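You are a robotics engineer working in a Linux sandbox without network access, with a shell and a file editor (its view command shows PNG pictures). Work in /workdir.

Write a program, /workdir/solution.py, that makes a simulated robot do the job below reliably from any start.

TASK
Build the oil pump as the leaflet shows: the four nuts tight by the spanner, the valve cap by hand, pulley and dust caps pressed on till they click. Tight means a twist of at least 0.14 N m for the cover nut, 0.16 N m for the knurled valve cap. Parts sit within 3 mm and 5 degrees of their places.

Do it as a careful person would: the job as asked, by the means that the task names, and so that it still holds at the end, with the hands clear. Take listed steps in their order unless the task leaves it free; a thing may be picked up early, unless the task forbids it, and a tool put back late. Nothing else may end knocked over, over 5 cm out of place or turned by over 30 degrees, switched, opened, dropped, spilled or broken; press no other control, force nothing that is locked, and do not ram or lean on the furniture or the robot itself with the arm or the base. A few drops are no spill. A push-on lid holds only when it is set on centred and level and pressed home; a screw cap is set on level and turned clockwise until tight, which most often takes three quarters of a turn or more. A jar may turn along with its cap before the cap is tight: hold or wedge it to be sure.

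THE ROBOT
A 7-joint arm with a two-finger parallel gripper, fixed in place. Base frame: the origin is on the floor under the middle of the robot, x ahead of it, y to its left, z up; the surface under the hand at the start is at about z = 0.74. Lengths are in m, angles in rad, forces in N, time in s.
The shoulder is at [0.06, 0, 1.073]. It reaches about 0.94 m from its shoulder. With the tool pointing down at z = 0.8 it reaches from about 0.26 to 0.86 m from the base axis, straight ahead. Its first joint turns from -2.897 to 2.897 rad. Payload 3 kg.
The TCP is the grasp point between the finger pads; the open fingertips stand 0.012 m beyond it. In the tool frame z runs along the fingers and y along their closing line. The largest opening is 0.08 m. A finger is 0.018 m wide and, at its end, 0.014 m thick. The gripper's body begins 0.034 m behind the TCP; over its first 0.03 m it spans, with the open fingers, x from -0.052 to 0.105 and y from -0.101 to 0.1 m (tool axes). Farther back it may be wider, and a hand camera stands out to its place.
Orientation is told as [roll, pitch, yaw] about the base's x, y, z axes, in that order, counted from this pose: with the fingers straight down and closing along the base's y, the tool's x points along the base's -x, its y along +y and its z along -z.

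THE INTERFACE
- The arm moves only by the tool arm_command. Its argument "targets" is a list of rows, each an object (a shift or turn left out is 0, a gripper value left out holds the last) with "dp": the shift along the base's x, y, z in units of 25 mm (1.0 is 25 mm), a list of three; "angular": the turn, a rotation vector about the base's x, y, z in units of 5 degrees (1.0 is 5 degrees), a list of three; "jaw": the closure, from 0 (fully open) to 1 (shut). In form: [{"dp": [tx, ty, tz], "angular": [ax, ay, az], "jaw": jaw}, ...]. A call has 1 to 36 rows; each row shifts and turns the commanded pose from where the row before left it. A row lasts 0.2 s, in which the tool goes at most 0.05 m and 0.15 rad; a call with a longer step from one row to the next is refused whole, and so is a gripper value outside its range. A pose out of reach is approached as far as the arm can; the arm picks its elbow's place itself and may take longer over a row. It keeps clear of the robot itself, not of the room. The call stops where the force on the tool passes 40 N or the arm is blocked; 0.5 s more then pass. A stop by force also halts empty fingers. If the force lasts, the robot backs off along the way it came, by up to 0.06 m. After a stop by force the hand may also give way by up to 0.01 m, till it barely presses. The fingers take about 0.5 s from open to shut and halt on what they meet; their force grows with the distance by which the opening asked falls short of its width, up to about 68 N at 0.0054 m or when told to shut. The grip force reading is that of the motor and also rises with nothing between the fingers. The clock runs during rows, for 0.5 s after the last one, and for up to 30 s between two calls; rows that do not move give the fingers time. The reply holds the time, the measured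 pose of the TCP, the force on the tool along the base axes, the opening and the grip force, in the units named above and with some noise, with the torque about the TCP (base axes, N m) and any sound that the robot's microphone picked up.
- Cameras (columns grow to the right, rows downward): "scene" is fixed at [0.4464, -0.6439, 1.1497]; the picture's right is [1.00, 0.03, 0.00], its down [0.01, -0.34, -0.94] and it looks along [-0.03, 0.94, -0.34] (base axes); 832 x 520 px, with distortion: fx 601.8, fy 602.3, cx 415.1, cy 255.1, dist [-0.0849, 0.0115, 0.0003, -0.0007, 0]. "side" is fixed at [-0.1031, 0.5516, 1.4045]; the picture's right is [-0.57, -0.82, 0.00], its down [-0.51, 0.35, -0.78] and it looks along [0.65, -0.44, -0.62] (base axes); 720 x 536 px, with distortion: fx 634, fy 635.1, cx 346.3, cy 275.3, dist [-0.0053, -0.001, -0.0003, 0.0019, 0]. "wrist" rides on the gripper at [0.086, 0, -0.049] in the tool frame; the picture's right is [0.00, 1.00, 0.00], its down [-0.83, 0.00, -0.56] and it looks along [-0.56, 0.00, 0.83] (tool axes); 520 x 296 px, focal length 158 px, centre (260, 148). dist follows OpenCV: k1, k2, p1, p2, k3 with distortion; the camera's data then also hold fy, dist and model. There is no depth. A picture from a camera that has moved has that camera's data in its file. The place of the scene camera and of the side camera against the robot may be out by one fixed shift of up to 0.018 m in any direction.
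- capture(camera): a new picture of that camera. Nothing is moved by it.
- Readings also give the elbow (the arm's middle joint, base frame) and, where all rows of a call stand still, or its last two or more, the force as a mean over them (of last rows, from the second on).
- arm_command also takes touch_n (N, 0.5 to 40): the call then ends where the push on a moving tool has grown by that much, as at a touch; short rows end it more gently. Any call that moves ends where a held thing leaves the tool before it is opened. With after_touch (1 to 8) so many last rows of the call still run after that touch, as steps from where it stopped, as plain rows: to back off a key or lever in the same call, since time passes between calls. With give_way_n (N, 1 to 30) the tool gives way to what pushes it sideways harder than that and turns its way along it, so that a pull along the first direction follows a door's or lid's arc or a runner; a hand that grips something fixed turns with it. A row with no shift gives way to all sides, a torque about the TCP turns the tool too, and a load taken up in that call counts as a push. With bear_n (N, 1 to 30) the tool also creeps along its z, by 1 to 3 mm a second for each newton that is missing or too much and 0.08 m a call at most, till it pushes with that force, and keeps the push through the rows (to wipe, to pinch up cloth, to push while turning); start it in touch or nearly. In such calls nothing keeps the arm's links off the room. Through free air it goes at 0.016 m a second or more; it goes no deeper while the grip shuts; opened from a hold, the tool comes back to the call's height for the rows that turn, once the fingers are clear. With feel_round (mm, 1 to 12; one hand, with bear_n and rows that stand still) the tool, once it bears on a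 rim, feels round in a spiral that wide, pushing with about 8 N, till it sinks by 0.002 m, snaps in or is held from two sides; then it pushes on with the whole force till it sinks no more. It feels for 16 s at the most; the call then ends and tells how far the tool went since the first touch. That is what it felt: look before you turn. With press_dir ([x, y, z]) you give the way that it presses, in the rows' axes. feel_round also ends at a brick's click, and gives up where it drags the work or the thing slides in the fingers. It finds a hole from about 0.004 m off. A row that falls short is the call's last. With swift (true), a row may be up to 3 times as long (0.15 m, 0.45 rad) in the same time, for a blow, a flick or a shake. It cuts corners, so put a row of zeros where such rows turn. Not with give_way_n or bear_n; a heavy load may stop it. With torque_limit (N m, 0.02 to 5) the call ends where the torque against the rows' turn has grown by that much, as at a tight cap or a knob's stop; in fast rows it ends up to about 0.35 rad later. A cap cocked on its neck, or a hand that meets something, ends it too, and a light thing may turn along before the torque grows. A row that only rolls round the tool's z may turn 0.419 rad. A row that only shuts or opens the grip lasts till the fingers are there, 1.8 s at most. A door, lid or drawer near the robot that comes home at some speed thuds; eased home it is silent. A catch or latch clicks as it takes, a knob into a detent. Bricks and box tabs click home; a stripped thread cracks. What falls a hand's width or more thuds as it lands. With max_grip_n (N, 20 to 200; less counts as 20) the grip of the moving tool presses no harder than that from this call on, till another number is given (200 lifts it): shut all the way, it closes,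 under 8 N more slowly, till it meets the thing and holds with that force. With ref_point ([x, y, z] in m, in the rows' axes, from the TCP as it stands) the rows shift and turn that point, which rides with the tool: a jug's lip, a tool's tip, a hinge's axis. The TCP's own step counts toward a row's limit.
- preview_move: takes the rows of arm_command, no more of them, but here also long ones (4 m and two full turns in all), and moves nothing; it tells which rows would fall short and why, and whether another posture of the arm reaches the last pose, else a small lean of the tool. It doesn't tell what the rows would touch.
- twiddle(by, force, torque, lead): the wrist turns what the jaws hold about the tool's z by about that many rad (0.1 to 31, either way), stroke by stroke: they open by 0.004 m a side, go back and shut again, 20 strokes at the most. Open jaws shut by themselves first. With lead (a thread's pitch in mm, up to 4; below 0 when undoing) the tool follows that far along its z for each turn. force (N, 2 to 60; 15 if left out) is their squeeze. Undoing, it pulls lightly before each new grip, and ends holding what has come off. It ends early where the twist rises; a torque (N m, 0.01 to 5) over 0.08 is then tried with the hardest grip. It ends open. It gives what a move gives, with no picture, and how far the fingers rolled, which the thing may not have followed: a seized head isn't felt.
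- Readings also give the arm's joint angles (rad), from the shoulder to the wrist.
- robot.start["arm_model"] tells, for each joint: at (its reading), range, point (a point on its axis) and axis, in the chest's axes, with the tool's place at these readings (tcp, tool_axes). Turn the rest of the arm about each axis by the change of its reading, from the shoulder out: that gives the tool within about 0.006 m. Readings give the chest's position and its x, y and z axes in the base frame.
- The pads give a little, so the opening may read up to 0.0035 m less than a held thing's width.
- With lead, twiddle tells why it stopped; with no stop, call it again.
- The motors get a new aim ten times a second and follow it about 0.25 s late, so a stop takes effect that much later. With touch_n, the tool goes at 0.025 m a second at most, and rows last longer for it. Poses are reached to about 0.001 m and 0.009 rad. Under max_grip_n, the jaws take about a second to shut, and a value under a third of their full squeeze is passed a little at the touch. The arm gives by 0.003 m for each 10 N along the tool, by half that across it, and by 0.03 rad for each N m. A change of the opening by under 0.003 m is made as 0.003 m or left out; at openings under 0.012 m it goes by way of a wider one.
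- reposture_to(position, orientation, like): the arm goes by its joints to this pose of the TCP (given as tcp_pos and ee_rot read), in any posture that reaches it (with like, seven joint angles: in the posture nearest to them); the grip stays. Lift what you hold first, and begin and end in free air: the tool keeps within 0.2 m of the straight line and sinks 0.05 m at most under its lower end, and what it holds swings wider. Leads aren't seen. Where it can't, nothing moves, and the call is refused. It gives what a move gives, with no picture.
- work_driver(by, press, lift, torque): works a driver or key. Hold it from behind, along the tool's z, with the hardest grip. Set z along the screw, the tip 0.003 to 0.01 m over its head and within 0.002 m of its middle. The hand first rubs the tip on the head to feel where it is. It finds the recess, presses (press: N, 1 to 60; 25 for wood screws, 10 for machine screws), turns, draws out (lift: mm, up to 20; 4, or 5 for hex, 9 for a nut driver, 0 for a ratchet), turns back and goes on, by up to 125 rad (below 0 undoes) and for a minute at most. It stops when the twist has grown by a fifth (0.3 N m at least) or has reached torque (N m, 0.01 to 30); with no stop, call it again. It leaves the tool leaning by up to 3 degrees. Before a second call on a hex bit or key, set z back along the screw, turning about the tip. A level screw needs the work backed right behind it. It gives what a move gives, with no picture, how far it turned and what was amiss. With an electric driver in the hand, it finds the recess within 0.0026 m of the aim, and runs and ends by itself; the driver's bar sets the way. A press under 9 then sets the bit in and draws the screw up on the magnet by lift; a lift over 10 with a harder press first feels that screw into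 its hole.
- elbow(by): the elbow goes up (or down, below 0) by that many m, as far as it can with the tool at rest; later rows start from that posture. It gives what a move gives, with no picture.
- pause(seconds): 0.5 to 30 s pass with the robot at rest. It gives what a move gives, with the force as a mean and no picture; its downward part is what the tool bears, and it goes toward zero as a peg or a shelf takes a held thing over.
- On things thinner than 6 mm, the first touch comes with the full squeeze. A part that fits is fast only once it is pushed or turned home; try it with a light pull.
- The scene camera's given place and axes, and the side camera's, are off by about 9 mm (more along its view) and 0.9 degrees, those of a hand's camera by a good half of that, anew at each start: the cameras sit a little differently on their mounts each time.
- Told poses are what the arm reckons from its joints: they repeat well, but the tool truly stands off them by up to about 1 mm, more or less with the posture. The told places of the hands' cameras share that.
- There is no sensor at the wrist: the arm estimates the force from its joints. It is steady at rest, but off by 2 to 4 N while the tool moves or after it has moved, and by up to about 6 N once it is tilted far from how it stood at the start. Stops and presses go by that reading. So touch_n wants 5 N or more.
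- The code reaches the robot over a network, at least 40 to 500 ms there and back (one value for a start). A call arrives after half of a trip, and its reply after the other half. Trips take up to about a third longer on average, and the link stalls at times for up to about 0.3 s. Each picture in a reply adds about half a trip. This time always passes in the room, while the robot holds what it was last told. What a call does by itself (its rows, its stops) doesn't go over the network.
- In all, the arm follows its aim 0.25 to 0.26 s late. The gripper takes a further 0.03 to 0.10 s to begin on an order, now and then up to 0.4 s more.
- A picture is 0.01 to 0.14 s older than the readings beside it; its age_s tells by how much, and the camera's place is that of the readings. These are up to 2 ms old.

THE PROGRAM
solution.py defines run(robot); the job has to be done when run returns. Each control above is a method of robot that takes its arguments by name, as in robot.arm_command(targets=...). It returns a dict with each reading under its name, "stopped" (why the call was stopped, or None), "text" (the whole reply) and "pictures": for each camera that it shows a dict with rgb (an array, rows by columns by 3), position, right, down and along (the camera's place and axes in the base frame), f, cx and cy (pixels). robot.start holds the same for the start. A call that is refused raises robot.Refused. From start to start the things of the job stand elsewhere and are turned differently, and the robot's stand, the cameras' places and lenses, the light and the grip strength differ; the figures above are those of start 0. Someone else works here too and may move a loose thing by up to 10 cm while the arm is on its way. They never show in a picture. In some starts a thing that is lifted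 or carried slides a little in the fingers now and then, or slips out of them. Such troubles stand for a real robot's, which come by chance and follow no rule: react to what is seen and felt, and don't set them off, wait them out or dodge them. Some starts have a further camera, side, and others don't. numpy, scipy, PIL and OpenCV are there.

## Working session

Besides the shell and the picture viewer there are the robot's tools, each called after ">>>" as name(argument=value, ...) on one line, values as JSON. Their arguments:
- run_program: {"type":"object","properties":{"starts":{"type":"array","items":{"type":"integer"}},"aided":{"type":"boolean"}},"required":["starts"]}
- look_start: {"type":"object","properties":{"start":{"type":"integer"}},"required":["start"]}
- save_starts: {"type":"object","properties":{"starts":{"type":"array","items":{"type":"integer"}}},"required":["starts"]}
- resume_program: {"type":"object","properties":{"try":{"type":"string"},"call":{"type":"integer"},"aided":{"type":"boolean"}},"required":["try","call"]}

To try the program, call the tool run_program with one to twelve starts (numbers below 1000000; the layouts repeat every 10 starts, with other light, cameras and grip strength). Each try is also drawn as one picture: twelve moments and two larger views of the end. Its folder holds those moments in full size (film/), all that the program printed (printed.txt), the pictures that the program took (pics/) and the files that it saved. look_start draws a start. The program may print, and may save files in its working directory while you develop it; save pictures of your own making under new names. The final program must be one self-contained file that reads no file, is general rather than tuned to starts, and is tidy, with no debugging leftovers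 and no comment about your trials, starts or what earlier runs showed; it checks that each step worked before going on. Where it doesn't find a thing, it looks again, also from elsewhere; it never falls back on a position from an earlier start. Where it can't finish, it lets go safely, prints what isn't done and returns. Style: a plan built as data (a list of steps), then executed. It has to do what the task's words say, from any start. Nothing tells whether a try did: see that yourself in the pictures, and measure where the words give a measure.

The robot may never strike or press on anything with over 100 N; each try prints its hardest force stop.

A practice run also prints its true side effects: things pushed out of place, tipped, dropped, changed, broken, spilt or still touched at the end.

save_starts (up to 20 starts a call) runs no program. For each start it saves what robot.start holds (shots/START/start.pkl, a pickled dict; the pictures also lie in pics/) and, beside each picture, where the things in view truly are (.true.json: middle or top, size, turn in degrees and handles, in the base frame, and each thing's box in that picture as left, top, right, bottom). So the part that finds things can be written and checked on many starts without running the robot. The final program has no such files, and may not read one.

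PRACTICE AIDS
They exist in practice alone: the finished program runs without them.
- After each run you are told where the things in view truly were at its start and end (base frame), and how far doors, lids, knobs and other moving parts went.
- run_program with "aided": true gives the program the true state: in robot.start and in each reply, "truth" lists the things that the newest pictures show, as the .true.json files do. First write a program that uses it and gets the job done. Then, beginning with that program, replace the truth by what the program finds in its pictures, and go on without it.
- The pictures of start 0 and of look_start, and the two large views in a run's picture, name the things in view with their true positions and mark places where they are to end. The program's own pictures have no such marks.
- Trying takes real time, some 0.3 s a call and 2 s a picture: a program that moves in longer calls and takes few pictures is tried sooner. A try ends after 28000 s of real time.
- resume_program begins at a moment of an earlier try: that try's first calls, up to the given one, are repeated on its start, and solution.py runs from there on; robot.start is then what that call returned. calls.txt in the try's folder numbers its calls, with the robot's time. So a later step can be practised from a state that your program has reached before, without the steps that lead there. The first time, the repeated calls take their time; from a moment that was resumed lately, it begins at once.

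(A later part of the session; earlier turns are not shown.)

```bash
cd /workdir && cat src/e_bench.py src/f_grips.py
```

```text
# ---------------------------------------------------------------- what is where

HAND_BODY = np.vstack([
    grid(span(-18, 18, 6), span(-101, 101, 6), [34]),
    grid([-24, 24], span(-101, 101, 8), [55]), grid([-31, 31], span(-101, 101, 12), [90]),
    grid(span(26, 52, 7), span(-30, 30, 7), [46, 100]), grid(span(-107, -64, 7), span(-24, 24, 7), [36, 70]),
    ring(50, 130)[:, :3], ring(60, 250)[:, :3]])


def hand_points(width):
    """Points on the outside of the hand, with the fingers that far apart."""
    levels = [(-12, 0, 14.5), (-6, 0, 14.5), (0, 0, 14.5), (5.5, 0, 15.5), (11, 10, 19.5), (16, 13, 23), (21, 11, 26),
              (28, 11, 26)]
    return np.vstack([HAND_BODY] + [grid(span(-9, 9, 4.5), side * (width / 2 + span(inner, outer, 5)), [z])
                                    for z, inner, outer in levels for side in (-1, 1)])


def nearest_views(views, thing, count, others=()):
    seeing = [view for view in sorted(views, key=lambda view: apart(view.camera, thing.pose))[:3 * count]
              if view.sees(thing.middle[None], others)[0]]
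    return seeing[:count] or views[:1]


def leeway(thing, up=0.0):
    """How far a thing may have shifted and turned on what it rests on."""
    return (2, 2, 2, 0.15, 0.15, 0.15) if thing.askew else (2, 2, up, 0, 0, 0.1 if thing.shape.period else 0)


def refit(views, thing, others, up=0.0, spins=1):
    """Fits a thing anew, also as turned by parts of a tooth or corner, and sets it upright if it barely leans."""
    guesses = [Thing(thing.shape, thing.pose @ frame(yaw=k * thing.shape.period / spins))
               for k in range(spins if 0 < thing.shape.period < 2 else 1)]
    seen = best_fit(views, guesses, leeway(thing, up), others)
    thing.pose, thing.score = seen.pose, seen.score
    if tilt_of(thing.pose) * max(thing.shape.radius, thing.shape.height / 2) < 1.2:
        thing.pose = frame(*thing.middle - [0, 0, thing.shape.height / 2], yaw_of(thing.pose))
    return thing


class Bench:
    """The pump, the furniture round it, the parts that lie about and the parts that are built in."""

    def __init__(self, pump):
        self.pump = pump
        self.fixed, self.loose, self.built = [pump], [], []
        self.shunned = []           # poses of the hand in which a grasp has failed

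    def besides(self, *things):
        return [other for other in self.fixed + self.loose + self.built if other not in things]

    def snapshot(self):
        return [Thing(thing.shape, thing.pose.copy()) for thing in self.loose + self.built]

    def on_pump(self, x=0.0, y=0.0, z=0.0, degrees=0.0):
        return self.pump.pose @ frame(x, y, z, rad(degrees))

    def room(self, poses, points, *ignored):
        """For each pose, the least gap between the points that it carries and the things."""
        carried = np.array([carry(pose, points) for pose in poses], np.float32)
        return gaps(carried, self.besides(*ignored)).min(1)

    def floor(self, pose):
        """The height of whatever fixed or built-in thing is under a place."""
        heights = BENCH + np.arange(0.5, 110)
        things = [thing for thing in self.fixed + self.built if thing.shape is not LEAFLET]
        solid = gaps(np.c_[np.tile(pose[:2, 3], (len(heights), 1)), heights], things) < 0
        return np.ceil(heights[solid].max()) if solid.any() else BENCH

    def effort(self, poses, points, *ignored):
        """For each pose of the hand, how tight and awkward it is."""
        effort = np.array([strain(pose) for pose in poses])
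        for failed in self.shunned:
            effort += 4 * (np.abs((np.array(poses) - failed)[:, :3] * [20, 20, 20, 1]).max((1, 2)) < 7)
        possible = np.flatnonzero(effort < np.inf)
        for first in range(0, len(possible), 200):
            part = possible[first:first + 200]
            room = self.room([poses[k] for k in part], points, *ignored)
            effort[part] += np.where(room > 0.3, 6 / np.maximum(room, 0.3), np.inf)
        return effort

    def easiest(self, poses, tolls, points, *ignored):
        """The least sum of effort and toll among the poses, and the number of that pose."""
        bounds = np.array([strain(pose) for pose in poses]) + tolls
        order, totals = np.argsort(bounds), np.full(len(poses), np.inf)
        for first in range(0, len(poses), 100):
            part = order[first:first + 100]
            if bounds[part[0]] < totals.min():
                totals[part] = self.effort([poses[k] for k in part], points, *ignored) + np.take(tolls, part)
        return totals.min(), totals.argmin()

    def free_spots(self, thing):
        """Places on the bare bench with room all round, each with a toll for being tight or far."""
        spots = carry(self.pump.pose, grid(span(-150, 210, 24), span(-175, 160, 24), [0]))
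        gap = np.min([other.gap(spots + [0, 0, max(other.pose[2, 3] - BENCH, 0) + 1]) for other in self.besides(thing)], 0)
        gap -= min(thing.shape.radius, 30)
        tolls = np.maximum(38 - gap, 0) / 5 + np.linalg.norm(spots - thing.pose[:3, 3], axis=1) / 100
        return [(toll, frame(*spot)) for toll, spot in zip(tolls[gap > 12], spots[gap > 12])]

    def find_furniture(self, views):
        chart = Map(views, self.on_pump(15), 410, 260, 3.0, margin=220)
        poses = [frame(z=BENCH, yaw=rad(degrees)) for degrees in range(-25, 26)]
        for shape in (WIDE_BOARD, NARROW_BOARD, LEAFLET):
            thing = fit(views, chart.search(shape, poses, 1)[0], (5, 5, 0, 0, 0, 0.05))
            if thing.score < 0.4:
                raise Trouble(f'the {shape.name} is not to be seen')
            if shape is LEAFLET:
                thing.pose = thing.pose @ turned(x=-LEAFLET_LEAN)
            self.fixed.append(thing)

    def stand(self, thing):
        """Sets an upright thing at the height of what is under it, if it is near that height."""
        floor = self.floor(thing.pose)
        heights = [floor, floor + thing.shape.perch] if floor == BENCH + BOARD_TOP else [floor]
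        height = min(heights, key=lambda z: abs(z - thing.pose[2, 3]))
        thing.askew = tilt_of(thing.pose) > 0.001 or abs(height - thing.pose[2, 3]) > 4.5
        if not thing.askew:
            thing.pose = at_height(thing.pose, height)

    def doubtful(self, views, things):
        """Those of the things that the views ought to show in their places, but do not."""
        found = []
        for thing in things:
            others = self.besides(thing)
            showing = [view for view in views if view.shows(thing, others)]
            if showing and judge(showing, thing, others) < 0.4:
                found.append(thing)
        return found

    def overlaps(self, thing):
        core = (carry(thing.pose, thing.shape.rims) * 2 + thing.middle) / 3
        return gaps(np.vstack([core, thing.middle]), [self.pump] + self.loose + self.built).min() < -0.5

    def guesses(self, views, shapes, askew):
        """Likely poses of the shapes within sight of the views, best first: upright, or else lying anyhow."""
        x, y, half_x, half_y = AREA
        patches = [(self.on_pump(x + a * half_x / 4, y + b * half_y / 2), half_x / 4, half_y / 2, (0, PLATE_TOP, BOARD_TOP))
                   for a in (-3, -1, 1, 3) for b in (-1, 1)] + [(self.on_pump(15, -10), 100, 70, PUMP_LEVELS)] * askew
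        found = []
        for *patch, heights in patches:
            if min(apart(view.camera, patch[0]) for view in views) > 200:
                continue
            charts = {step: Map(views, *patch, step, 55 * step) for step in (1, 2, 3)}
            for shape in shapes:
                tilts = (0, 10, 22, 36) if shape.flat else (0, 25, 50, 70, 90, 110)[:6 - shape.even]
                for tilt in tilts if askew else [0]:
                    chart = charts[1 + shape.flat + (tilt > 0 and (shape.flat or shape.height > 45))]
                    for height in {*heights, BOARD_TOP + shape.perch}:
                        found += chart.search(shape, stances(shape, BENCH + height, chart.step, rad(tilt)), 6)
        return sorted((thing for thing in found if thing.score > 0.02), key=lambda thing: -thing.score)

    def take_stock(self, views, wanted):
        """Adds those of the wanted parts that plainly stand upright."""
        wanted, found = list(wanted), []
        for thing in self.guesses(views, dict.fromkeys(wanted), False):
            if thing.score > 0.1 and sum(other.shape is thing.shape for other in found) < 3 * wanted.count(thing.shape) + 5:
                self.stand(thing)
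                if not thing.askew and not self.overlaps(thing):
                    found.append(refit(nearest_views(views, thing, 5, [self.pump]), thing, self.besides()))
        for thing in sorted(found, key=lambda thing: -thing.score - 0.1 * np.log(thing.shape.radius)):
            if thing.shape in wanted and thing.score > 0.75 and not self.overlaps(thing):
                wanted.remove(thing.shape)
                self.stand(thing)
                self.loose.append(thing)

    def candidates(self, views, shape):
        """The places where the views have changed and show something like a missing part, best first."""
        ranks, others = {}, self.besides()
        for thing in self.guesses(views, [shape], True):
            self.stand(thing)
            if len(ranks) < 40 and not self.overlaps(thing):
                near = nearest_views(views, thing, 5, [self.pump])
                new = novelty(near, refit(near, thing, others), others)
                ranks[thing] = evidence(near, thing, others) * new ** 2 * (new > 0.4 and not self.overlaps(thing))
        found = []
        for thing in sorted(ranks, key=ranks.get, reverse=True):
            if ranks[thing] and thing.score > 0.15 and all(apart(thing.pose, other.pose) > shape.radius for other in found):
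                thing.askew = True
                found.append(thing)
        return found[:3]

    def reorient(self, views, thing):
        """Fits a small thing that may lie any way up; poses in which it rests level are favoured."""
        shape, others, middle, ranks = thing.shape, self.besides(thing), frame(*thing.middle), {}
        floor, reaches = self.floor(middle), (5, 4, 3, 2, 1.5)
        for tilt in range(0, 91 if shape.even else 181, 30):
            ways = 1 + round(12 * np.sin(rad(tilt)) * max(1, shape.height / 30))
            for way, spin in product(np.arange(ways) * 2 * np.pi / ways, {0, shape.period / 2}):
                turn = frame(yaw=way) @ turned(y=rad(tilt)) @ frame(yaw=spin)
                free = middle @ turn @ frame(z=-shape.height / 2)
                level = frame(*middle[:2, 3], floor) @ shape.resting(turn)
                on_floor = abs(level[2, 3] - free[2, 3]) < 7
                options = [(free, (2, 2, 2, 0.2, 0.2, 0.2), 1.0),
                           (level, (2, 2, 0, 0, 0, 0.2), 1.35) if on_floor else (free, (2, 2, 2, 0, 0, 0.2), 1.15)]
                for pose, spread, favour in options[:1 if tilt % 90 else 2]:
                    guess = fit(views, Thing(shape, pose), spread, others, reaches)
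                    ranks[guess] = favour * evidence(views, guess, others)
        best = max(ranks, key=ranks.get)
        thing.pose, thing.score = best.pose, best.score
# ---------------------------------------------------------------- how things are held

ANY_TURN, ACROSS = range(0, 360, 15), range(0, 360, 180)


@dataclass(frozen=True)
class Grip:
    lows: tuple                 # how far over the thing's foot the fingertips may end
    top: float                  # where its sides end
    width: float
    force: float = 60.0
    turns: range = ANY_TURN     # the turns of the hand against the thing that give a sound hold, in degrees
    spare: float = 6.0          # how much wider the fingers open
    shifts: tuple = (0,)        # how far from its middle it may be held

    @property
    def opening(self):
        return self.width + self.spare

    def sound(self):
        """Grasps fit for building, each with a toll. A grasp is the hand's pose in the thing's frame."""
        return [(1.25 * k + abs(shift) / 12, frame(shift, 0, low + 12 * np.cos(tilt) + 9 * abs(np.sin(tilt))) @ turned(y=tilt))
                for tilt in rad([0, 12, -12, 22, -22, 30, -30]) for k, low in enumerate(self.lows) for shift in self.shifts]

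    def rough(self):
        """Grasps that will do for a short way: near the top, slanted, with the pads' edges."""
        return [((x / 4.5) ** 2 + max(self.top / 2, 6) / depth + abs(shift) / 12,
                 frame(shift, 0, max(self.top - depth / 2, min(depth, self.top) / 2 + 0.6)) @ turned(y=tilt)
                 @ frame(x, 0, 12 - min(depth, self.top) / 2))
                for tilt in rad(np.arange(-80, 81, 10)) for depth in (5, 8, 14) for x in (0, -3.5, 3.5, -6.5, 6.5)
                for shift in self.shifts]


PLATE = dict(turns=ACROSS, spare=10, shifts=(0, -15, 15))
GRIPS = {
    BUSH: Grip((10, 12.5), 18, 18), DOWEL: Grip((27, 29.5), 42, 8),
    LONG_GEAR: Grip((60, 62.5), 78, 12, 200), SHORT_GEAR: Grip((35, 37.5), 46, 12, 200),
    CHAMBER: Grip((4, 6.5), 20, 58, 200, **PLATE), GASKET: Grip((-1, 0.6), 2, 58, 20, **PLATE),
    COVER: Grip((2, 4.5), 12, 58, 200, **PLATE), NUT: Grip((2.4, 4.9), 11, 13, 40, range(30, 390, 60), 7),
    PISTON: Grip((9,), 16, 12, 40), SPRING: Grip((15, 17.5), 23, 12, 20), VALVE_CAP: Grip((3, 5.5), 17, 26.8, 200),
    SEAL: Grip((4,), 10, 22, 30), PULLEY: Grip((2.5, 5), 16, 44, 200, spare=8), DUST_CAP: Grip((2.5, 5), 14.5, 18, 30),
    SPANNER: Grip((-2, 0.6), 6, 13.6, 200, range(1), 10)}


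def stance(shape, grasp):
    """How a thing so held can be stood on a level top: upright, or leaning too little to fall over."""
    points, axis = hand_points(GRIPS[shape].opening), np.cross(grasp[:3, 2], [0, 0, 1]) / np.sin(tilt_of(grasp) + 1e-9)
    for lean in [0] if shape.flat else span(0, 0.6 * np.arctan(2 * shape.solids[0][4] / shape.height), 0.07):
        pose = shape.resting(turned(*lean * axis))
        lack = max(0.35 - carry(pose @ grasp, points)[:, 2].min(), 0)
        if tilt_of(pose @ grasp) < rad(65) and lack <= 5 * shape.flat:
            return frame(z=lack) @ pose
    return None


def rough_grasp(bench, thing):
    """The best grasp by which a thing in a corner or on its side can be stood up, which may swap its ends."""
    shape, grip, options = thing.shape, GRIPS[thing.shape], []
    ends = [thing.pose]
    if shape.even and tilt_of(thing.pose) > 0.9:
        ends.append(thing.pose @ frame(z=shape.height) @ turned(y=np.pi))
    for toll, grasp in grip.rough():
        stood = stance(shape, grasp)
        if stood is None:
            continue
        toll += 8 * tilt_of(stood) + max(tilt_of(stood @ grasp) - rad(50), 0) / rad(4)
        for pose in ends:
            turns = ACROSS if shape.flat else np.arange(0, 360, 7.5)
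            if tilt_of(pose) > 0.5 and not shape.flat:
                turns = np.degrees(np.arctan2(pose[2, 1], pose[2, 0])) + np.array([0, 180, 15, -15, 165, 195])
            options += [(toll + min(abs(wrap(a - np.array(grip.turns), 360)).min() / 20, 2) ** 2,
                         pose, frame(yaw=rad(a)) @ grasp) for a in turns]
    total, best = bench.easiest([pose @ grasp for _, pose, grasp in options], [toll for toll, _, _ in options],
                                hand_points(grip.opening), thing)
    if total > 24:
        return None
    _, thing.pose, grasp = options[best]
    return grasp


def any_grasp(bench, thing, topple):
    """The best grasp, with its opening, that just gets hold of a thing and lets the hand pitch on by an angle."""
    shape, options, skin = thing.shape, {}, carry(thing.pose, thing.shape.skin)
    spots = [(0, 0, z) for z in {2.5, shape.height - 2.5, min(shape.height / 2, 23)}]
    turns = [frame(yaw=yaw) for yaw in rad(np.arange(0, 360, 10))]
    if shape.flat:
        spots = [(k * shape.radius, 0, shape.height / 2 + z) for k in (0, -0.3, 0.3, -0.6, 0.6) for z in (0, 4, -4)]
        x, y, z = thing.pose[:3, 1]
        turns = [frame(yaw=np.arctan2(-x, y)) @ turned(x=k * np.arcsin(z)) @ frame(yaw=yaw)
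                 for k in (0, 0.25, 0.5, 0.75, 1) for yaw in (0, np.pi)]
    pads = [(x, depth) for x in (0, -3.5, 3.5, -6.5, 6.5) for depth in (2.5, 5)]
    for spot, turn, tilt, (x, depth) in product(carry(thing.pose, spots), turns, span(rad(-55), rad(55) - topple, rad(10)), pads):
        hand = frame(*spot) @ turn @ turned(y=tilt) @ frame(x, 0, 12 - depth)
        points = carry(inverse(hand), skin)
        points = points[(abs(points[:, 0]) < 10) & (points[:, 2] > -13)]
        pinched = points[(points[:, 2] > -10.5) & (points[:, 2] < 6), 1]
        if len(pinched) and np.ptp(points[:, 1]) < min(np.ptp(pinched) + 6, 72):
            across, slant = points[:, 1], np.arcsin(min(abs(hand[:3, 1] @ thing.pose[:3, 2]), 1))
            toll = ((x / 4.5) ** 2 + 3 / depth + 4 * np.sin(2 * slant) ** 2 + np.ptp(across) / 20
                    + np.linalg.norm(spot - thing.middle) / max(shape.radius / 3, 5))
            hand = hand @ frame(0, (across.min() + across.max()) / 2)
            options.setdefault(2 * np.ceil(np.ptp(across) / 2) + 4, []).append((hand, toll))
    choices = [(*bench.easiest(*zip(*group), hand_points(opening), thing), opening) for opening, group in options.items()]
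    total, best, opening = min(choices, default=(np.inf, 0, 0))
    return (inverse(thing.pose) @ options[opening][best][0], opening) if total < 22 else None


def drag_way(bench, thing):
    """An opening, a pose that puts a fingertip on top of a thing, and a level shift that draws it toward the open."""
    others, skin = bench.besides(thing), carry(thing.pose, thing.shape.skin) + [0, 0, 1]
    spots = thinned(thing.paint()[0][1], 4) if thing.shape.flat else [np.r_[thing.middle[:2], thing.top - 1]]
    tips = [(frame(*spot, yaw) @ turned(y=tilt) @ frame(np.sign(tilt) * (x - 9), 0, 12), x / 2)
            for spot, yaw, tilt, x in product(spots, rad(ANY_TURN), rad(np.arange(-50, 51, 10)), (0, 4))]
    shifts, touching = [30 * frame(yaw=yaw)[:3, 0] for yaw in rad(ANY_TURN)], min(gaps(skin, others).min(), 0) - 1
    for shift in sorted(shifts, key=lambda shift: -gaps(thing.middle + shift + [[0, 0, 12]], others, 60)[0]):
        if min(gaps(skin + k * shift, others).min() for k in span(0, 1, 0.1)) < touching:
            continue
        for opening, sides in ((2, (0, -11, 11)), (80, (-43, 43, -51, 51))):
            hands, tolls = zip(*[(tip @ frame(0, side), toll) for tip, toll in tips for side in sides])
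            points = hand_points(opening)
            effort = bench.effort(hands, points, thing) + tolls
            for k in np.argsort(effort)[:min(np.isfinite(effort).sum(), 60)]:
                if bench.effort([frame(*part * shift) @ hands[k] for part in span(0, 1, 0.2)], points, thing).max() < np.inf:
                    return opening, hands[k], shift
    raise Trouble(f'there is no room to take the {thing.shape.name}')


def sound_grasp(bench, thing, step, goal):
    """The grasp that suits both ends of a step best and the thing's pose at the far end, or None."""
    grip, least, best = GRIPS[thing.shape], 14.0, None
    points = hand_points(grip.opening)
    for toll, grasp in grip.sound() if tilt_of(thing.pose) < 0.1 else ():
        if toll + 2 * (tilt_of(grasp) / rad(24)) ** 2 + 1.2 > least:
            continue
        picks = bench.effort([thing.pose @ frame(yaw=rad(a)) @ grasp for a in grip.turns], points, thing)
        places = bench.effort([goal @ frame(yaw=rad(b)) @ grasp for b in ANY_TURN], points, thing)
        places = np.max([np.roll(places, k) for k in range(step.twist // 15 + 1)], axis=0)
        for a, pick in zip(grip.turns, picks):
            for b, place in zip(ANY_TURN, places):
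                if (b - a) % step.period == 0 and pick < 6.5 and toll + pick + place < least:
                    least, best = toll + pick + place, (frame(yaw=rad(a)) @ grasp, goal @ frame(yaw=rad(b - a)))
    return best


@dataclass(frozen=True)
class Step:
    name: str
    action: callable
    shape: Shape = None
    place: tuple = (0, 0)
    seat: float = 0.0           # the height of the part's foot when it is home,
    entry: float = 0.0          # where it first meets the pump,
    release: float = 0.0        # and where the fingers let it go
    period: int = 15            # the turn in degrees after which it fits again
    twist: int = 0              # how far it is turned before the fingers first open
```

```bash
cd /workdir && cat src/g_hand.py
```

```text
# ---------------------------------------------------------------- looking, taking and letting go

class Worker:
    """Finds things and handles them."""

    def __init__(self, robot, plan):
        self.robot, self.arm, self.eye = robot, Arm(robot), Eye()
        self.plan = plan
        self.bench = None
        self.held, self.hold = None, None   # the thing in the hand and its pose in the hand's frame
        self.opening = 0.0                  # how wide the fingers were before they took it
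        self.bench_views, self.pump_views = [], []      # kept to see later what has changed

    def look(self):
        picture = self.robot.capture(camera='wrist')['pictures']['wrist']
        return View(self.eye, picture, self.arm.pose, self.arm.width, self.bench.snapshot() if self.bench else [])

    def outline(self, width):
        """Points on the hand and on what it holds."""
        return np.vstack([hand_points(width)] + ([carry(self.hold, self.held.shape.rims)] if self.held else []))

    def free_heights(self, poses, width):
        """For each pose, the least height from its own up at which the hand and its load are well clear."""
        heights, points = np.array([pose[2, 3] for pose in poses]), self.outline(width)
        tight = np.arange(len(poses) if self.bench else 0)
        while len(tight) and heights[tight].max() < BENCH + 350:
            tight = tight[self.bench.room([at_height(poses[k], heights[k] - 10) for k in tight], points) < 8]
            heights[tight] += 6
        return heights

    def clear_of_things(self, pose):
        return at_height(pose, self.free_heights([pose], self.arm.width)[0])

    def move(self, goal, width=None):
        """Goes to a pose over whatever is in the way; a load is carried gently, and no higher than it has to be."""
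        arm = self.arm
        if width is not None:
            arm.go(self.clear_of_things(arm.aim))
        path, ends = [arm.aim] + between(arm.aim, goal, 20, 0.12), [arm.aim[2, 3], goal[2, 3]]
        heights = self.free_heights([at_height(pose, min(ends)) for pose in path], width or arm.width)
        heights[[0, -1]] = np.maximum(heights[[0, -1]], ends)
        if self.held:
            heights = maximum_filter1d(heights, 3)
            heights = np.minimum(np.maximum.accumulate(heights), np.maximum.accumulate(heights[::-1])[::-1])
            path = [at_height(pose, height) for pose, height in zip(path, heights)]
        else:
            path = [at_height(pose, heights.max()) for pose in (arm.aim, goal)]
        up, down = path[0][2, 3] > ends[0] + 1, path[-1][2, 3] > ends[1] + 1
        if not arm.go(*path[:1] * 2 * int(up), *path[1:-1], *path[-1:] * 2 * int(down), goal,
                      width=width, step=25 if self.held else 45, rest=1):
            raise Trouble(f'the arm was stopped on its way: {arm.stopped}')

    def look_from(self, pose):
        self.move(self.clear_of_things(within_reach(pose)))
        return self.look()

    def look_at(self, place, height, back, aside=0.0):
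        """A view of a place from a height over the bench, with the camera on the robot's side."""
        return self.look_from(frame(*place[:2, 3], height, bearing(place)) @ frame(back, aside))

    def spot_pump(self, view, centre, half, step):
        pump = Map([view], centre, half, half, step).search(PUMP, stances(PUMP, BENCH, step), 1)[0]
        return fit([view], pump, (10, 10, 10, 0, 0, 0.1))

    def find_pump(self):
        """Looks round from high up till the pump shows, then from close by to be sure."""
        for radius in (390, 520):
            for degrees in (20, 55, -15, 90, -50, -85):
                view = self.look_from(frame(*SHOULDER[:2], BENCH + 320, rad(degrees)) @ frame(radius))
                pump = self.spot_pump(view, view.hand @ frame(70), 300, 3.0)
                if pump.score > 0.4:
                    view = self.look_from(at_height(pump.pose, BENCH + 135) @ frame(0, 20, 0, np.pi / 2))
                    pump = self.spot_pump(view, pump.pose, 40, 1.5)
                    if pump.score > 0.47:
                        return Thing(PUMP, at_height(pump.pose, BENCH))
        raise Trouble('the pump is not to be seen')

    def calibrate(self, pump):
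        """Finds where the camera sits on the hand, by looking at the pump from several sides."""
        views = []
        for degrees in (90, 65, 20, 115, 170, 220, 265):
            pose = pump.pose @ frame(0, 0, 125, rad(degrees)) @ frame(25)
            if abs(wrist(pose)) < rad(160):
                views.append(self.look_from(pose))
                fit(views, pump, (5, 5, 0, 0, 0, 0.05), reaches=(8, 6, 4, 3, 2) if len(views) == 1 else (4, 3, 2),
                    mount_leeway=(6, 6, 6, 0.01, 0.01, 0.01))
        balance(views, pump)
        return views

    def survey(self, pump):
        """Views that cover the bench."""
        x, y, half_x, half_y = AREA
        columns = span(70 - half_x, half_x - 70, 140)
        return [self.look_from(pump.pose @ frame(x + a, y + b, 130, np.pi / 2))
                for k, b in enumerate(span(half_y - 40, 100 - half_y, 100)) for a in columns[::(-1) ** k]]

    def watch_pump(self):
        """Renews the views of the pump, as long as no part is astray."""
        if not self.missing():
            self.pump_views = [self.look_from(self.bench.on_pump(x, y + 86, 137, 90))
                               for x, y in ((-60, 45), (70, 45), (70, -60), (-60, -60))]

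    def look_round(self, step):
        """Finds the pump, the furniture and the parts."""
        self.bench = None
        pump = self.find_pump()
        close = self.calibrate(pump)
        views = self.survey(pump)
        fit(close + nearest_views(views, pump, 4), pump, (5, 5, 0, 0, 0, 0.05), reaches=(4, 3, 2, 1.5, 1.5),
            mount_leeway=(6, 6, 6, 0.02, 0.02, 0.02))
        if pump.score < 0.6:
            raise Trouble('the camera could not be set on the pump')
        bench = Bench(pump)
        bench.find_furniture(views)
        self.bench = bench
        self.take_stock(views, close)

    def take_stock(self, views, more=()):
        """Finds the missing parts in a survey by their looks alone, and keeps its views."""
        self.bench.take_stock([*views, *more], self.missing())
        self.seek([*views, *more])
        self.bench_views = views
        for view in views:
            view.things = self.bench.snapshot()

    def missing(self):
        """The parts whose places are not known."""
        parts = [step.shape for step in self.plan if step.shape]
        for thing in self.bench.loose + self.bench.built + [self.held] * bool(self.held):
            parts.remove(thing.shape)
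        return parts

    def seek(self, views):
        """Takes a close look wherever the views may show a missing part."""
        for shape in self.missing():
            for thing in self.bench.candidates(views, shape):
                self.bench.loose.append(thing)
                if self.inspect(thing):
                    break

    def search(self, place=None):
        """Looks for what has changed round a place, or all over the bench; tells whether every part is found."""
        earlier = self.pump_views + self.bench_views
        if place is not None:
            nearest = sorted(earlier, key=lambda view: apart(view.hand @ frame(-50), place))[:9]
            earlier = [view for view in earlier if view in nearest]
        views = [self.look_from(view.hand).compare(view) for view in earlier]
        for thing in self.bench.doubtful(views, self.bench.loose):
            self.inspect(thing)
        self.seek(views)
        return not self.missing()

    def inspect(self, thing):
        """Fits a loose thing to fresh close views and returns them. If it is not in them, it counts as missing."""
        height, place = thing.top + max(45, 2 * thing.shape.radius - 50), frame(*thing.middle)
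        spots = [(50, 45), (50, -45), (70, 0)] if thing.askew else [(70, 0)]
        views = [self.look_at(place, height, *spot) for spot in spots]
        if thing.askew and not thing.shape.flat:
            self.bench.reorient(views, thing)
        else:
            refit(views, thing, self.bench.besides(thing), spins=4)
        if thing.score < (0.42 if thing.askew else 0.55):
            self.bench.loose.remove(thing)
            return []
        self.bench.stand(thing)
        return views

    def visit(self, thing):
        """Fresh views of a loose thing; none, after a search for it, if it has left its place."""
        views = self.inspect(thing)
        if not views:
            print(f'the {thing.shape.name} has left its place')
            self.search(thing.pose) or self.search()
        return views

    def unchanged(self, view, *ignored):
        """Whether the loose things in a view are still in their places; any doubt is looked into."""
        things = [thing for thing in self.bench.loose if thing not in ignored]
        return all(self.visit(thing) for thing in self.bench.doubtful([view], things))

    def find(self, shape):
        """A loose thing of that kind and fresh views of it."""
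        for _ in range(4):
            if not any(thing.shape is shape for thing in self.bench.loose):
                self.take_stock(self.survey(self.bench.pump))
            things = [thing for thing in self.bench.loose if thing.shape is shape]
            if not things:
                break
            thing = min(things, key=lambda thing: apart(thing.pose, self.bench.pump.pose))
            self.arm.straighten()
            views = self.visit(thing)
            if views and self.unchanged(views[-1], thing):
                return thing, views
        raise Trouble(f'no {shape.name} is to be seen')

    def take(self, thing, views, grasp, opening=None):
        """Takes a thing up, after a last look from just above it. With an opening given, any hold will do."""
        arm, grip = self.arm, GRIPS[thing.shape]
        self.opening = opening or grip.opening
        least, most = (5, opening) if opening else (grip.width - 3.2, grip.width + 2.2)
        over = frame(z=self.depth(thing, thing.pose @ grasp) + 4)
        hover = frame(z=14) @ over @ thing.pose @ grasp
        self.move(hover, self.opening)
        last = self.look()
        if not self.unchanged(last):
            raise Trouble('things have been moved')
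        if arm.pose is not last.hand:
            self.move(hover)
        refit(views + [last], thing, self.bench.besides(thing))
        goal = thing.pose @ grasp
        arm.settle(over @ goal, 0.5)
        arm.go(frame(z=-2 * (thing.shape is GASKET)) @ goal, step=4, touch_n=7, rest=1)
        self.bench.shunned.append(goal)
        if arm.height > goal[2, 3] + 1.5:
            raise Trouble(f'the fingers met something on their way to the {thing.shape.name}')
        hold = inverse(grasp)
        hold[[0, 2], 3] = (inverse(arm.pose) @ thing.pose)[[0, 2], 3]
        arm.go(width=0, max_grip_n=grip.force, rest=1, loaded=True)
        if not least < arm.width < most:
            arm.go(width=self.opening)
            raise Trouble(f'the fingers did not close well on the {thing.shape.name}')
        self.bench.shunned.clear()
        self.bench.loose.remove(thing)
        self.held, self.hold, arm.least_width = thing, hold, least - 0.3
        arm.rise(16, loaded=True)

    @staticmethod
    def depth(thing, hand):
        """How far the fingertips reach down past the thing's top."""
        return max(thing.top - carry(hand, [(-9, 0, -12), (9, 0, -12)])[:, 2].min(), 0)

    def set_down(self, goal):
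        """Leaves the held thing at a pose."""
        self.move(frame(z=12) @ goal @ inverse(self.hold))
        self.check_hold()
        self.arm.go(frame(z=0.3) @ goal @ inverse(self.hold), step=2, touch_n=6, rest=1)
        thing = self.let_go()
        self.bench.loose.append(thing)
        return thing

    def put_down(self, stood=None):
        """Leaves the held thing on a free spot of the bench: upright, or as given but turned to be taken again."""
        thing, grasp = self.held, inverse(self.hold)
        thing.pose = self.arm.pose @ self.hold
        stood = stance(thing.shape, grasp) if stood is None else stood
        stood = thing.shape.resting(self.hold) if stood is None else stood
        lying = tilt_of(stood) > 1
        tolls, goals = zip(*[(toll, spot @ frame(yaw=rad(a)) @ stood) for toll, spot in self.bench.free_spots(thing) for a in ANY_TURN])
        tolls = np.add(tolls, [abs(wrist(goal @ grasp) - wrist(self.arm.pose)) / 4 for goal in goals])
        if lying or thing.shape is SPANNER:
            again = [frame(*carry(goal, [0, 0, thing.shape.height])[:2], BENCH + 9, np.arctan2(*goal[1::-1, 2]) + np.pi)
                     @ turned(y=rad(-25)) @ frame(9, 0, 10) if lying else goal @ frame(z=14) for goal in goals]
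            tolls += np.minimum(self.bench.effort(again, hand_points(self.opening)), 20)
        points = np.vstack([hand_points(self.opening), carry(self.hold, thing.shape.rims)])
        total, best = self.bench.easiest([frame(z=2) @ goal @ grasp for goal in goals], tolls, points)
        if total == np.inf:
            raise Trouble(f'there is no room to put the {thing.shape.name} down')
        self.set_down(goals[best])
        thing.askew = lying
        thing.pose = goals[best] if lying else frame(*thing.pose[:2, 3], BENCH, yaw_of(thing.pose))

    def set_free(self, thing, views):
        """Moves a thing that is hemmed in or lies askew to where it can be taken properly. One on its head is laid down."""
        topple = rad(75) * (tilt_of(thing.pose) > rad(125))
        grasp = None if topple else rough_grasp(self.bench, thing)
        if grasp is not None:
            self.take(thing, views, grasp)
            return self.put_down()
        choice = any_grasp(self.bench, thing, topple) or topple and any_grasp(self.bench, thing, topple := 0)
        if not choice:
            return self.drag(thing)
        self.take(thing, views, *choice)
        hand = frame(*-self.arm.pose[:3, 3]) @ self.arm.pose @ turned(y=topple)
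        lies = thing.shape.resting(hand @ frame(*-self.hold[:3, 3]) @ self.hold)
        lack = 0.35 - carry(lies @ inverse(self.hold), hand_points(self.opening))[:, 2].min()
        return self.put_down(frame(z=max(lack, 0.7)) @ lies)

    def drag(self, thing):
        """Draws a thing that cannot be grasped out of its corner, with a fingertip pressed lightly on its top."""
        arm, (opening, hand, shift) = self.arm, drag_way(self.bench, thing)
        self.move(frame(z=12) @ hand, opening)
        arm.settle(frame(z=5) @ hand, 0.5)
        arm.go(frame(z=-4) @ hand, step=1.5, touch_n=6)
        arm.go(frame(*shift) @ arm.aim, step=2, bear_n=6, press_dir=[0, 0, -1])
        arm.rise(20)
        self.bench.shunned.append(hand)
        thing.pose, thing.askew = frame(*shift) @ thing.pose, True

    def check_hold(self):
        """Looks at how a plate or the spanner sits in the fingers, and takes note if it has slid."""
        view, shape = self.look(), self.held.shape
        guesses = [Thing(shape, view.hand @ frame(x, 0, z) @ turned(y=pitch) @ self.hold)
                   for x in range(-8, 9, 2) for z in (0, -3) for pitch in rad(np.arange(-10, 11, 2))]
        seen = best_fit([view], guesses, (2, 0.3, 2, 0.01, 0.05, 0.01), axes=view.hand)
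        slide = np.linalg.norm(seen.middle - Thing(shape, view.hand @ self.hold).middle)
        if seen.score > 0.6 and (shape is SPANNER or shape.flat and slide > 1.2):
            self.hold = inverse(view.hand) @ seen.pose
        return seen

    def release(self):
        """Notes that the hand no longer holds its thing, and where that was."""
        thing, self.held, self.arm.least_width = self.held, None, -np.inf
        thing.pose = self.arm.pose @ self.hold
        return thing

    def let_go(self):
        """Opens the fingers where they are and lifts them clear."""
        thing = self.release()
        self.arm.go(width=self.opening, rest=1)
        self.arm.rise(self.depth(thing, self.arm.pose) + 8)
        return thing
```

```bash
cd /workdir && cat src/h_job.py src/i_plan.py
```

```text
# ---------------------------------------------------------------- building

NUT_PITCH, CAP_PITCH = 1.25, 1.5
NUT_TORQUE, CAP_TORQUE = 0.7, 0.5   # N m as the arm reads them, its own friction included
JAW_HEIGHT = 80.0


def jaw_path(lead=0.0):
    """Poses of the open jaw against a nut: one tip lands just past a corner, then the jaw swings on."""
    tip = [frame(x, y, 0, rad(degrees)) @ frame(-10.4, -6.75) for x, y, degrees in (
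        (-12, 8.2, -14), (lead - 2.8, 8.2, -14), (lead - 2.8, 5.5, -14), (lead - 2.8, 5.5, -1), (0.5, 5.8, -1))]
    return tip + [frame(-1)]


class Builder(Worker):
    """Carries out the steps of the plan. Each can be begun again after a trouble."""

    def __init__(self, robot, plan):
        super().__init__(robot, plan)
        self.astray = None          # a part that has left the fingers and has not been seen since
        self.spanner_rest = None

    def built_at(self, step, shape):
        place = self.bench.on_pump(*step.place)
        return next((thing for thing in self.bench.built if thing.shape is shape and apart(thing.pose, place) < 5), None)

    def goal_of(self, step):
        """Where a part is let go; the second gear is turned so that its teeth fall between the first's."""
        goal = self.bench.on_pump(*step.place, step.release)
        if step.shape is SHORT_GEAR:
            mate = next(thing for thing in self.bench.built if thing.shape is LONG_GEAR)
            goal = goal @ frame(yaw=rad(15) - yaw_of(inverse(goal) @ mate.pose))
        return goal

    def hemmed_in(self):
        """The loose parts that will be out of the hand's reach once the pump has grown."""
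        later, found = Bench(self.bench.pump), []
        later.fixed = self.bench.fixed
        for step in self.plan:
            if step.seat:
                found += [thing for thing in self.bench.loose if thing.shape is step.shape and thing not in found
                          and apart(thing.pose, later.pump.pose) < 130
                          and not sound_grasp(later, thing, step, later.on_pump(*step.place, step.release))]
                later.built.append(Thing(step.shape, later.on_pump(*step.place, step.seat)))
        return found

    def clear_pump(self, step):
        for _ in range(8):
            things = self.hemmed_in()
            if not things:
                return
            self.watch_pump()
            views = self.visit(things[0])
            if views:
                self.set_free(things[0], views)

    def fetch(self, step, goal):
        """Takes up the step's part by a grasp that suits a goal; returns the goal as it is to be turned."""
        self.watch_pump()
        for _ in range(6):
            thing, views = self.find(step.shape)
            choice = sound_grasp(self.bench, thing, step, goal)
            if choice:
                self.take(thing, views, choice[0])
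                return choice[1]
            self.set_free(thing, views)
        raise Trouble(f'there is no good hold on the {step.shape.name}')

    def bring(self, step):
        """Fetches the step's part and holds it just over its place; returns the hand's pose for letting go."""
        goal, over = self.fetch(step, self.goal_of(step)), frame(z=step.entry - step.release + 4)
        self.move(frame(z=8) @ over @ goal @ inverse(self.hold))
        self.check_hold()
        self.arm.settle(over @ goal @ inverse(self.hold))
        return goal @ inverse(self.hold)

    def lower(self, goal, slack=1.5, step=2.5):
        """Lowers the hand to a goal, feeling round for the hole wherever the part catches."""
        arm, depth = self.arm, goal[2, 3]
        for _ in range(5):
            if arm.go(goal, step=step, touch_n=6, loaded=True) or arm.height < depth + slack:
                return True
            caught = arm.height
            arm.bear(8, rest=3, feel_round=2)
            if arm.height < depth + slack or arm.height > caught - 1:
                break
            goal = at_height(arm.aim, depth)
        return arm.height < depth + slack

    def mesh(self, goal):
        """Turns a gear that sits on the other's teeth to and fro till it drops."""
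        for degrees in (5, -10, 15, -20, 25, -30):
            self.arm.go(frame(z=1) @ self.arm.aim, frame(z=1) @ self.arm.aim @ frame(yaw=rad(degrees)), loaded=True)
            if self.arm.go(at_height(self.arm.aim, goal[2, 3]), step=2.5, touch_n=6, loaded=True):
                break
            if self.arm.height < goal[2, 3] + 1.5:
                break
        return self.arm.height < goal[2, 3] + 1.5

    def seated(self, step, thing):
        """Looks twice at a step's place. Tells whether the part is in its seat, or else fits it where it has stuck."""
        seat, others = self.bench.on_pump(*step.place, step.seat), self.bench.besides(thing)
        height = max(seat[2, 3] + thing.shape.height, BENCH + step.entry) + 40
        views = [self.look_at(seat, height, back) for back in (86, 25)]
        thing.pose, thing.askew = frame(*seat[:3, 3], yaw_of(thing.pose)), False
        refit(views, thing, others, up=2, spins=4)
        if thing.score > 0.45 and apart(thing.pose, seat) < 2.5 and thing.pose[2, 3] < seat[2, 3] + 3:
            thing.pose[:3, 3] = seat[:3, 3]
            return True
        thing.askew = True
        guesses = [Thing(thing.shape, frame(*seat[:2, 3], BENCH + z, yaw_of(thing.pose))) for z in span(step.seat, step.entry, 2)]
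        seen = best_fit(views, guesses, leeway(thing), others)
        thing.pose, thing.score = seen.pose, seen.score
        return False

    def leave_in_place(self, step):
        self.astray = self.let_go()
        if not self.seated(step, self.astray):
            raise Trouble(f'the {step.shape.name} is not in its place')
        self.bench.built.append(self.astray)
        self.astray = None

    def set_in(self, step):
        if self.built_at(step, step.shape):
            return
        goal = self.bring(step)
        if not self.lower(goal) and not (step.shape is SHORT_GEAR and self.mesh(goal)):
            raise Trouble(f'the {step.shape.name} does not go in')
        self.leave_in_place(step)

    def press_on(self, step):
        if self.built_at(step, step.shape):
            return
        goal = self.bring(step)
        self.lower(goal, slack=step.entry - step.release - 3, step=1.5)
        for force in (10, 15, 20, 25, 30):
            if not self.clicked():
                self.arm.bear(force)
        if not self.clicked():
            raise Trouble(f'the {step.shape.name} did not click')
        self.leave_in_place(step)

    def clicked(self):
        return any('snap' in sound or 'click' in sound for sound in self.arm.sounds)

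    def start_thread(self, step, pitch):
        """Sets a part on its thread, gives it a first short turn and tries it with a light pull."""
        arm, goal, angle = self.arm, self.bring(step), rad(step.twist)
        drop = pitch * angle / (2 * np.pi)
        for feel in (0, 2, 3):
            arm.go(frame(z=-3) @ goal, step=1.2, touch_n=6, loaded=True)
            if feel or arm.height > goal[2, 3] + 2.5:
                arm.bear(8, rest=3, feel_round=feel or 2)
            axis = frame(*(arm.pose @ self.hold)[:3, 3])
            arm.go(axis @ frame(z=-drop, yaw=-angle) @ inverse(axis) @ arm.pose, loaded=True)
            on = arm.pose
            if not arm.go(frame(z=6) @ on, step=1, touch_n=6, loaded=True) and arm.height < on[2, 3] + 2:
                arm.go(on, loaded=True)
                thing = self.let_go()
                thing.pose = frame(*self.bench.on_pump(*step.place, step.release - drop)[:3, 3], yaw_of(thing.pose))
                self.bench.built.append(thing)
                return thing
            arm.settle(frame(z=step.entry - step.release + 4) @ goal)
        raise Trouble(f'the {step.shape.name} does not take the thread')

    def window(self, axis, thing):
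        """The widest range of turns, from high to low, in which the open hand has room on an upright axis."""
        middle = bearing(axis) + np.pi / 4
        yaws = middle + rad(np.arange(150, -151, -3))
        free = self.bench.room([frame(*axis[:3, 3], yaw) for yaw in yaws], hand_points(GRIPS[thing.shape].opening), thing) > 1.8
        ends = np.flatnonzero(np.diff(np.r_[0, free, 0])).reshape(-1, 2)
        if not len(ends):
            raise Trouble('the fingers have no room to turn')
        first, last = max(ends, key=lambda run: min(run[1] - run[0], 80) - abs(run.mean() - 50) / 100)
        return yaws[first], yaws[last - 1]

    def wind(self, thing, heights, depth, pitch, period, force, **options):
        """Turns a part clockwise stroke by stroke down to a depth; tells whether it was stopped before."""
        arm, grip = self.arm, GRIPS[thing.shape]
        axes = [frame(*thing.pose[:2, 3], BENCH + height) for height in heights]
        windows = [(*self.window(frame(z=-pitch / 2) @ axis, thing), axis) for axis in axes]
        high, low, axis = max(windows, key=lambda window: (window[0] - window[1]) // rad(70))
        yaw, lead = yaw_of(thing.pose) + np.pi / 2, pitch / (2 * np.pi)
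        for stroke in range(60):
            start = high - (high - yaw) % period
            sweep = np.clip((thing.pose[2, 3] - BENCH - depth) / lead, 0, min(start - low, np.pi))
            pose = frame(*axis[:3, 3], start)
            if stroke == 0:
                self.move(frame(z=22) @ pose, grip.opening)
                arm.settle(frame(z=10) @ pose, 0.5)
                arm.go(pose, step=4, touch_n=7)
            else:
                arm.go(pose, width=grip.opening, turn=0.4)
            if arm.stopped:
                raise Trouble(f'the fingers met something at the {thing.shape.name}')
            arm.go(width=0, max_grip_n=force, loaded=True)
            if arm.width < grip.width - 3.2:
                self.bench.built.remove(thing)
                self.astray = thing
                raise Trouble(f'the {thing.shape.name} is not on its thread')
            arm.go(pose @ frame(z=-lead * sweep, yaw=-sweep), loaded=True, **options)
            yaw = yaw_of(arm.pose) if arm.stopped else start - sweep
            thing.pose = frame(*thing.pose[:3, 3] - [0, 0, lead * ((start - yaw + 0.1) % (2 * np.pi) - 0.1)], yaw - np.pi / 2)
            if arm.stopped or thing.pose[2, 3] < BENCH + depth + 0.005:
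                break
        stopped = arm.stopped
        arm.go(width=grip.opening, rest=1)
        arm.rise(20)
        return bool(stopped)

    def run_down(self, step):
        """Runs a nut down its stud by hand, short of the cover."""
        nut = self.built_at(step, NUT) or self.start_thread(step, NUT_PITCH)
        self.wind(nut, (89.5, 93.8), step.seat, NUT_PITCH, rad(60), 20, turn=0.4)
        if not self.seated(step, nut):
            raise Trouble('the nut has not gone down')

    def screw_cap(self, step):
        """Turns the valve cap by hand till it is tight."""
        cap = self.built_at(step, VALVE_CAP) or self.start_thread(step, CAP_PITCH)
        tight = self.wind(cap, (63.0,), step.seat - CAP_PITCH, CAP_PITCH, 1e-6, 200, turn=0.12, torque_limit=CAP_TORQUE)
        if not tight or cap.pose[2, 3] > BENCH + step.seat + CAP_PITCH / 4 or not self.seated(step, cap):
            raise Trouble('the valve cap did not come tight')

    def take_spanner(self, step=None):
        if self.spanner_rest is None:
            self.spanner_rest = self.find(SPANNER)[0].pose.copy()
        if not self.held:
            self.fetch(Step('take the spanner', None, SPANNER, period=360), self.spanner_rest)

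    def with_jaw(self, jaw):
        """The hand's pose that puts the spanner's open jaw at a pose."""
        return jaw @ inverse(JAW) @ inverse(self.hold)

    def sight_nut(self, nut):
        """Looks past the spanner at how a nut is turned."""
        view = self.look_at(nut.pose, nut.pose[2, 3] + 55, 75, 35)
        guesses = [Thing(NUT, nut.pose @ frame(yaw=rad(degrees))) for degrees in range(0, 60, 10)]
        seen = best_fit([view], guesses, (0.5, 0.5, 0.5, 0, 0, 0.2), self.bench.besides(nut))
        if seen.score > 0.5:
            nut.pose = frame(*nut.pose[:3, 3], yaw_of(seen.pose))
        return seen

    def choose_corner(self, nut):
        """The corner of a nut from which the spanner can go on and turn farthest, and how far."""
        points, best = self.outline(self.arm.width), (0, None, 0)
        x, y, _ = carry(inverse(self.hold @ JAW), points).T
        points = points[(x < 9) | (np.hypot(x, y) > 15)]
        sweeps = rad(np.arange(0, 271, 6))
        for k in range(6):
            corner = frame(*nut.pose[:2, 3], BENCH + JAW_HEIGHT, yaw_of(nut.pose) + rad(30 + 60 * k))
            on = self.bench.effort([self.with_jaw(corner @ pose) for pose in jaw_path()], points, nut)
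            round_ = [self.bench.effort([self.with_jaw(corner @ frame(yaw=-sweep) @ frame(back)) for sweep in sweeps], points, nut)
                      for back in (-1, -16)]
            free = np.cumprod(np.maximum(*round_) < 4).sum()
            if on.max() < 4 and free > best[0]:
                best = free, corner, sweeps[free - 1]
        if best[0] < 6:
            raise Trouble('the spanner has no room at the nut')
        return best[1:]

    def twist_on(self, nut):
        """The torque with which a nut holds against the clockwise turn."""
        lever = (self.arm.pose[:3, 3] - nut.pose[:3, 3]) / 1000
        return self.arm.torque[2] + np.cross(lever, self.arm.force)[2]

    def fit_spanner(self, nut, lead):
        """Slides the open jaw onto a nut; returns where it sits and how far it can turn."""
        self.sight_nut(nut)
        corner, room = self.choose_corner(nut)
        first, *path = [corner @ pose for pose in jaw_path(lead)]
        self.move(frame(z=20) @ self.with_jaw(first))
        self.check_hold()
        if abs(self.hold[0, 3]) > 16 or tilt_of(self.hold) > rad(15):
            raise Trouble('the spanner has slid too far in the fingers')
        self.arm.settle(self.with_jaw(first), 0.8)
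        for jaw in path:
            self.arm.go(self.with_jaw(jaw), step=2.5, turn=0.04, rest=2, loaded=True)
            if np.linalg.norm(self.arm.force) > 9:
                self.arm.go(self.with_jaw(first), step=3, loaded=True)
                self.arm.rise(20)
                return corner, 0
        return corner, room

    def tighten(self, step):
        arm, nut = self.arm, self.built_at(step, NUT)
        leads = [0.0, 0.5, -0.5]
        self.take_spanner()
        for _ in range(14):
            corner, room = self.fit_spanner(nut, leads[0])
            if not room:
                leads.append(leads.pop(0))
                continue
            twists = [0.0, 0.0]
            for sweep in np.arange(rad(6), room + 0.01, rad(6)):
                arm.go(self.with_jaw(corner @ frame(yaw=-sweep) @ frame(-1)), turn=0.06, rest=2, loaded=True)
                twists.append(self.twist_on(nut))
                if np.mean(twists[-3:]) > NUT_TORQUE:
                    break
            eased = corner @ frame(yaw=rad(5) - sweep)
            nut.pose = frame(*nut.pose[:3, 3], yaw_of(eased) - rad(30))
            arm.go(self.with_jaw(eased @ frame(-1)), turn=0.05, loaded=True)
            arm.go(self.with_jaw(eased @ frame(-16)), step=3)
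            arm.rise(20)
            if np.mean(twists[-3:]) > NUT_TORQUE:
                return
        raise Trouble('the nut does not come tight')

    def return_spanner(self, step=None):
        self.take_spanner()
        spanner = self.set_down(self.spanner_rest)
        spanner.pose, spanner.askew = self.spanner_rest.copy(), False
        if not self.visit(spanner):
            raise Trouble('the spanner is not in its place')

    def recover(self, step):
        """Gets the hand empty and clear after a trouble, and looks for what it has lost."""
        if self.held and self.arm.width < self.arm.least_width:
            self.astray = self.release()
        if 'out of reach' in self.arm.stopped:
            self.arm.straighten()
        if self.held:
            self.return_spanner() if self.held.shape is SPANNER else self.put_down()
            return
        self.arm.rise(25)
        thing, self.astray = self.astray, None
        if thing and not self.account_for(thing, step):
            self.search()

    def account_for(self, thing, step):
        """Looks for a part near where it left the fingers, also in its seat; tells whether every part is found."""
        bench, seat = self.bench, self.bench.on_pump(*step.place)
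        self.search(thing.pose)
        there = [found for found in bench.loose if found.shape is thing.shape and apart(found.pose, seat) < 4]
        if step.seat and thing.shape is step.shape and (there or thing.shape in self.missing() and apart(thing.pose, seat) < 25):
            thing = there[0] if there else thing
            home = self.seated(step, thing) and (step.action is Builder.set_in or self.clicked())
            bench.loose = [other for other in bench.loose if other is not thing]
            thing.askew = not home
            if home or there or thing.score > 0.7:
                (bench.built if home else bench.loose).append(thing)
        return not self.missing()

    def stand_clear(self):
        """Leaves whatever is in the hand on the bench and lifts the hand away."""
        for _ in range(2):
            try:
                if self.held and self.arm.width >= self.arm.least_width:
                    self.return_spanner() if self.held.shape is SPANNER else self.put_down()
            except (Trouble, self.robot.Refused) as trouble:
                print(trouble)
        self.arm.least_width = -np.inf
        self.arm.go(at_height(self.arm.aim, BENCH + 220), within_reach(at_height(self.arm.aim, BENCH + 220)))


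# ---------------------------------------------------------------- the plan

PLAN = [
    Step('look round', Builder.look_round),
    Step('move parts out of the corners of the pump', Builder.clear_pump),
    *[Step('set in a bush', Builder.set_in, BUSH, (x, 0), 22, 40, 31) for x in (-15, 15)],
    *[Step('set in a dowel', Builder.set_in, DOWEL, (x, 0), 28, 40, 28) for x in (-42, 42)],
    Step('set on the chamber', Builder.set_in, CHAMBER, (0, 0), 40, 83, 40, period=180),
    Step('set in the long gear', Builder.set_in, LONG_GEAR, (-15, 0), 27, 62, 27),
    Step('set in the short gear', Builder.set_in, SHORT_GEAR, (15, 0), 27, 62, 27, period=30),
    Step('lay on the gasket', Builder.set_in, GASKET, (0, 0), 60, 105, 64.5, period=180),
    Step('set on the cover', Builder.set_in, COVER, (0, 0), 62, 105, 62, period=360),
    *[Step('run down a nut', Builder.run_down, NUT, stud, 74.3, 83, 81.2, twist=45) for stud in STUDS],
    Step('take the spanner', Builder.take_spanner, SPANNER),
    *[Step('tighten a nut', Builder.tighten, place=stud) for stud in STUDS],
    Step('put the spanner back', Builder.return_spanner),
    Step('set in the piston', Builder.set_in, PISTON, VALVE, 20, 53, 45.5),
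    Step('set in the spring', Builder.set_in, SPRING, VALVE, 36, 53, 40),
    Step('screw on the valve cap', Builder.screw_cap, VALVE_CAP, VALVE, 46, 59, 50.5, twist=45),
    Step('set in the shaft seal', Builder.set_in, SEAL, (-15, 0), 78, 105, 80),
    Step('press on the pulley', Builder.press_on, PULLEY, (-15, 0), 90, 105, 90),
    *[Step('press on a dust cap', Builder.press_on, DUST_CAP, port, 29, 38, 29) for port in PORTS],
]
TRIES = 4


def carry_out(builder, step):
    """Tries a step till it is done, and tells whether it is."""
    builder.arm.sounds.clear()
    for attempt in range(TRIES):
        try:
            if attempt:
                builder.recover(step)
            step.action(builder, step)
            return True
        except (Trouble, builder.robot.Refused) as trouble:
            print(f'{step.name}: {trouble}')
    return False


def run(robot):
    builder = Builder(robot, PLAN)
    for number, step in enumerate(PLAN):
        if not carry_out(builder, step):
            print('not done:', ', '.join(step.name for step in PLAN[number:][:1]))
            break
    else:
        print('the pump is built')
    builder.stand_clear()
```

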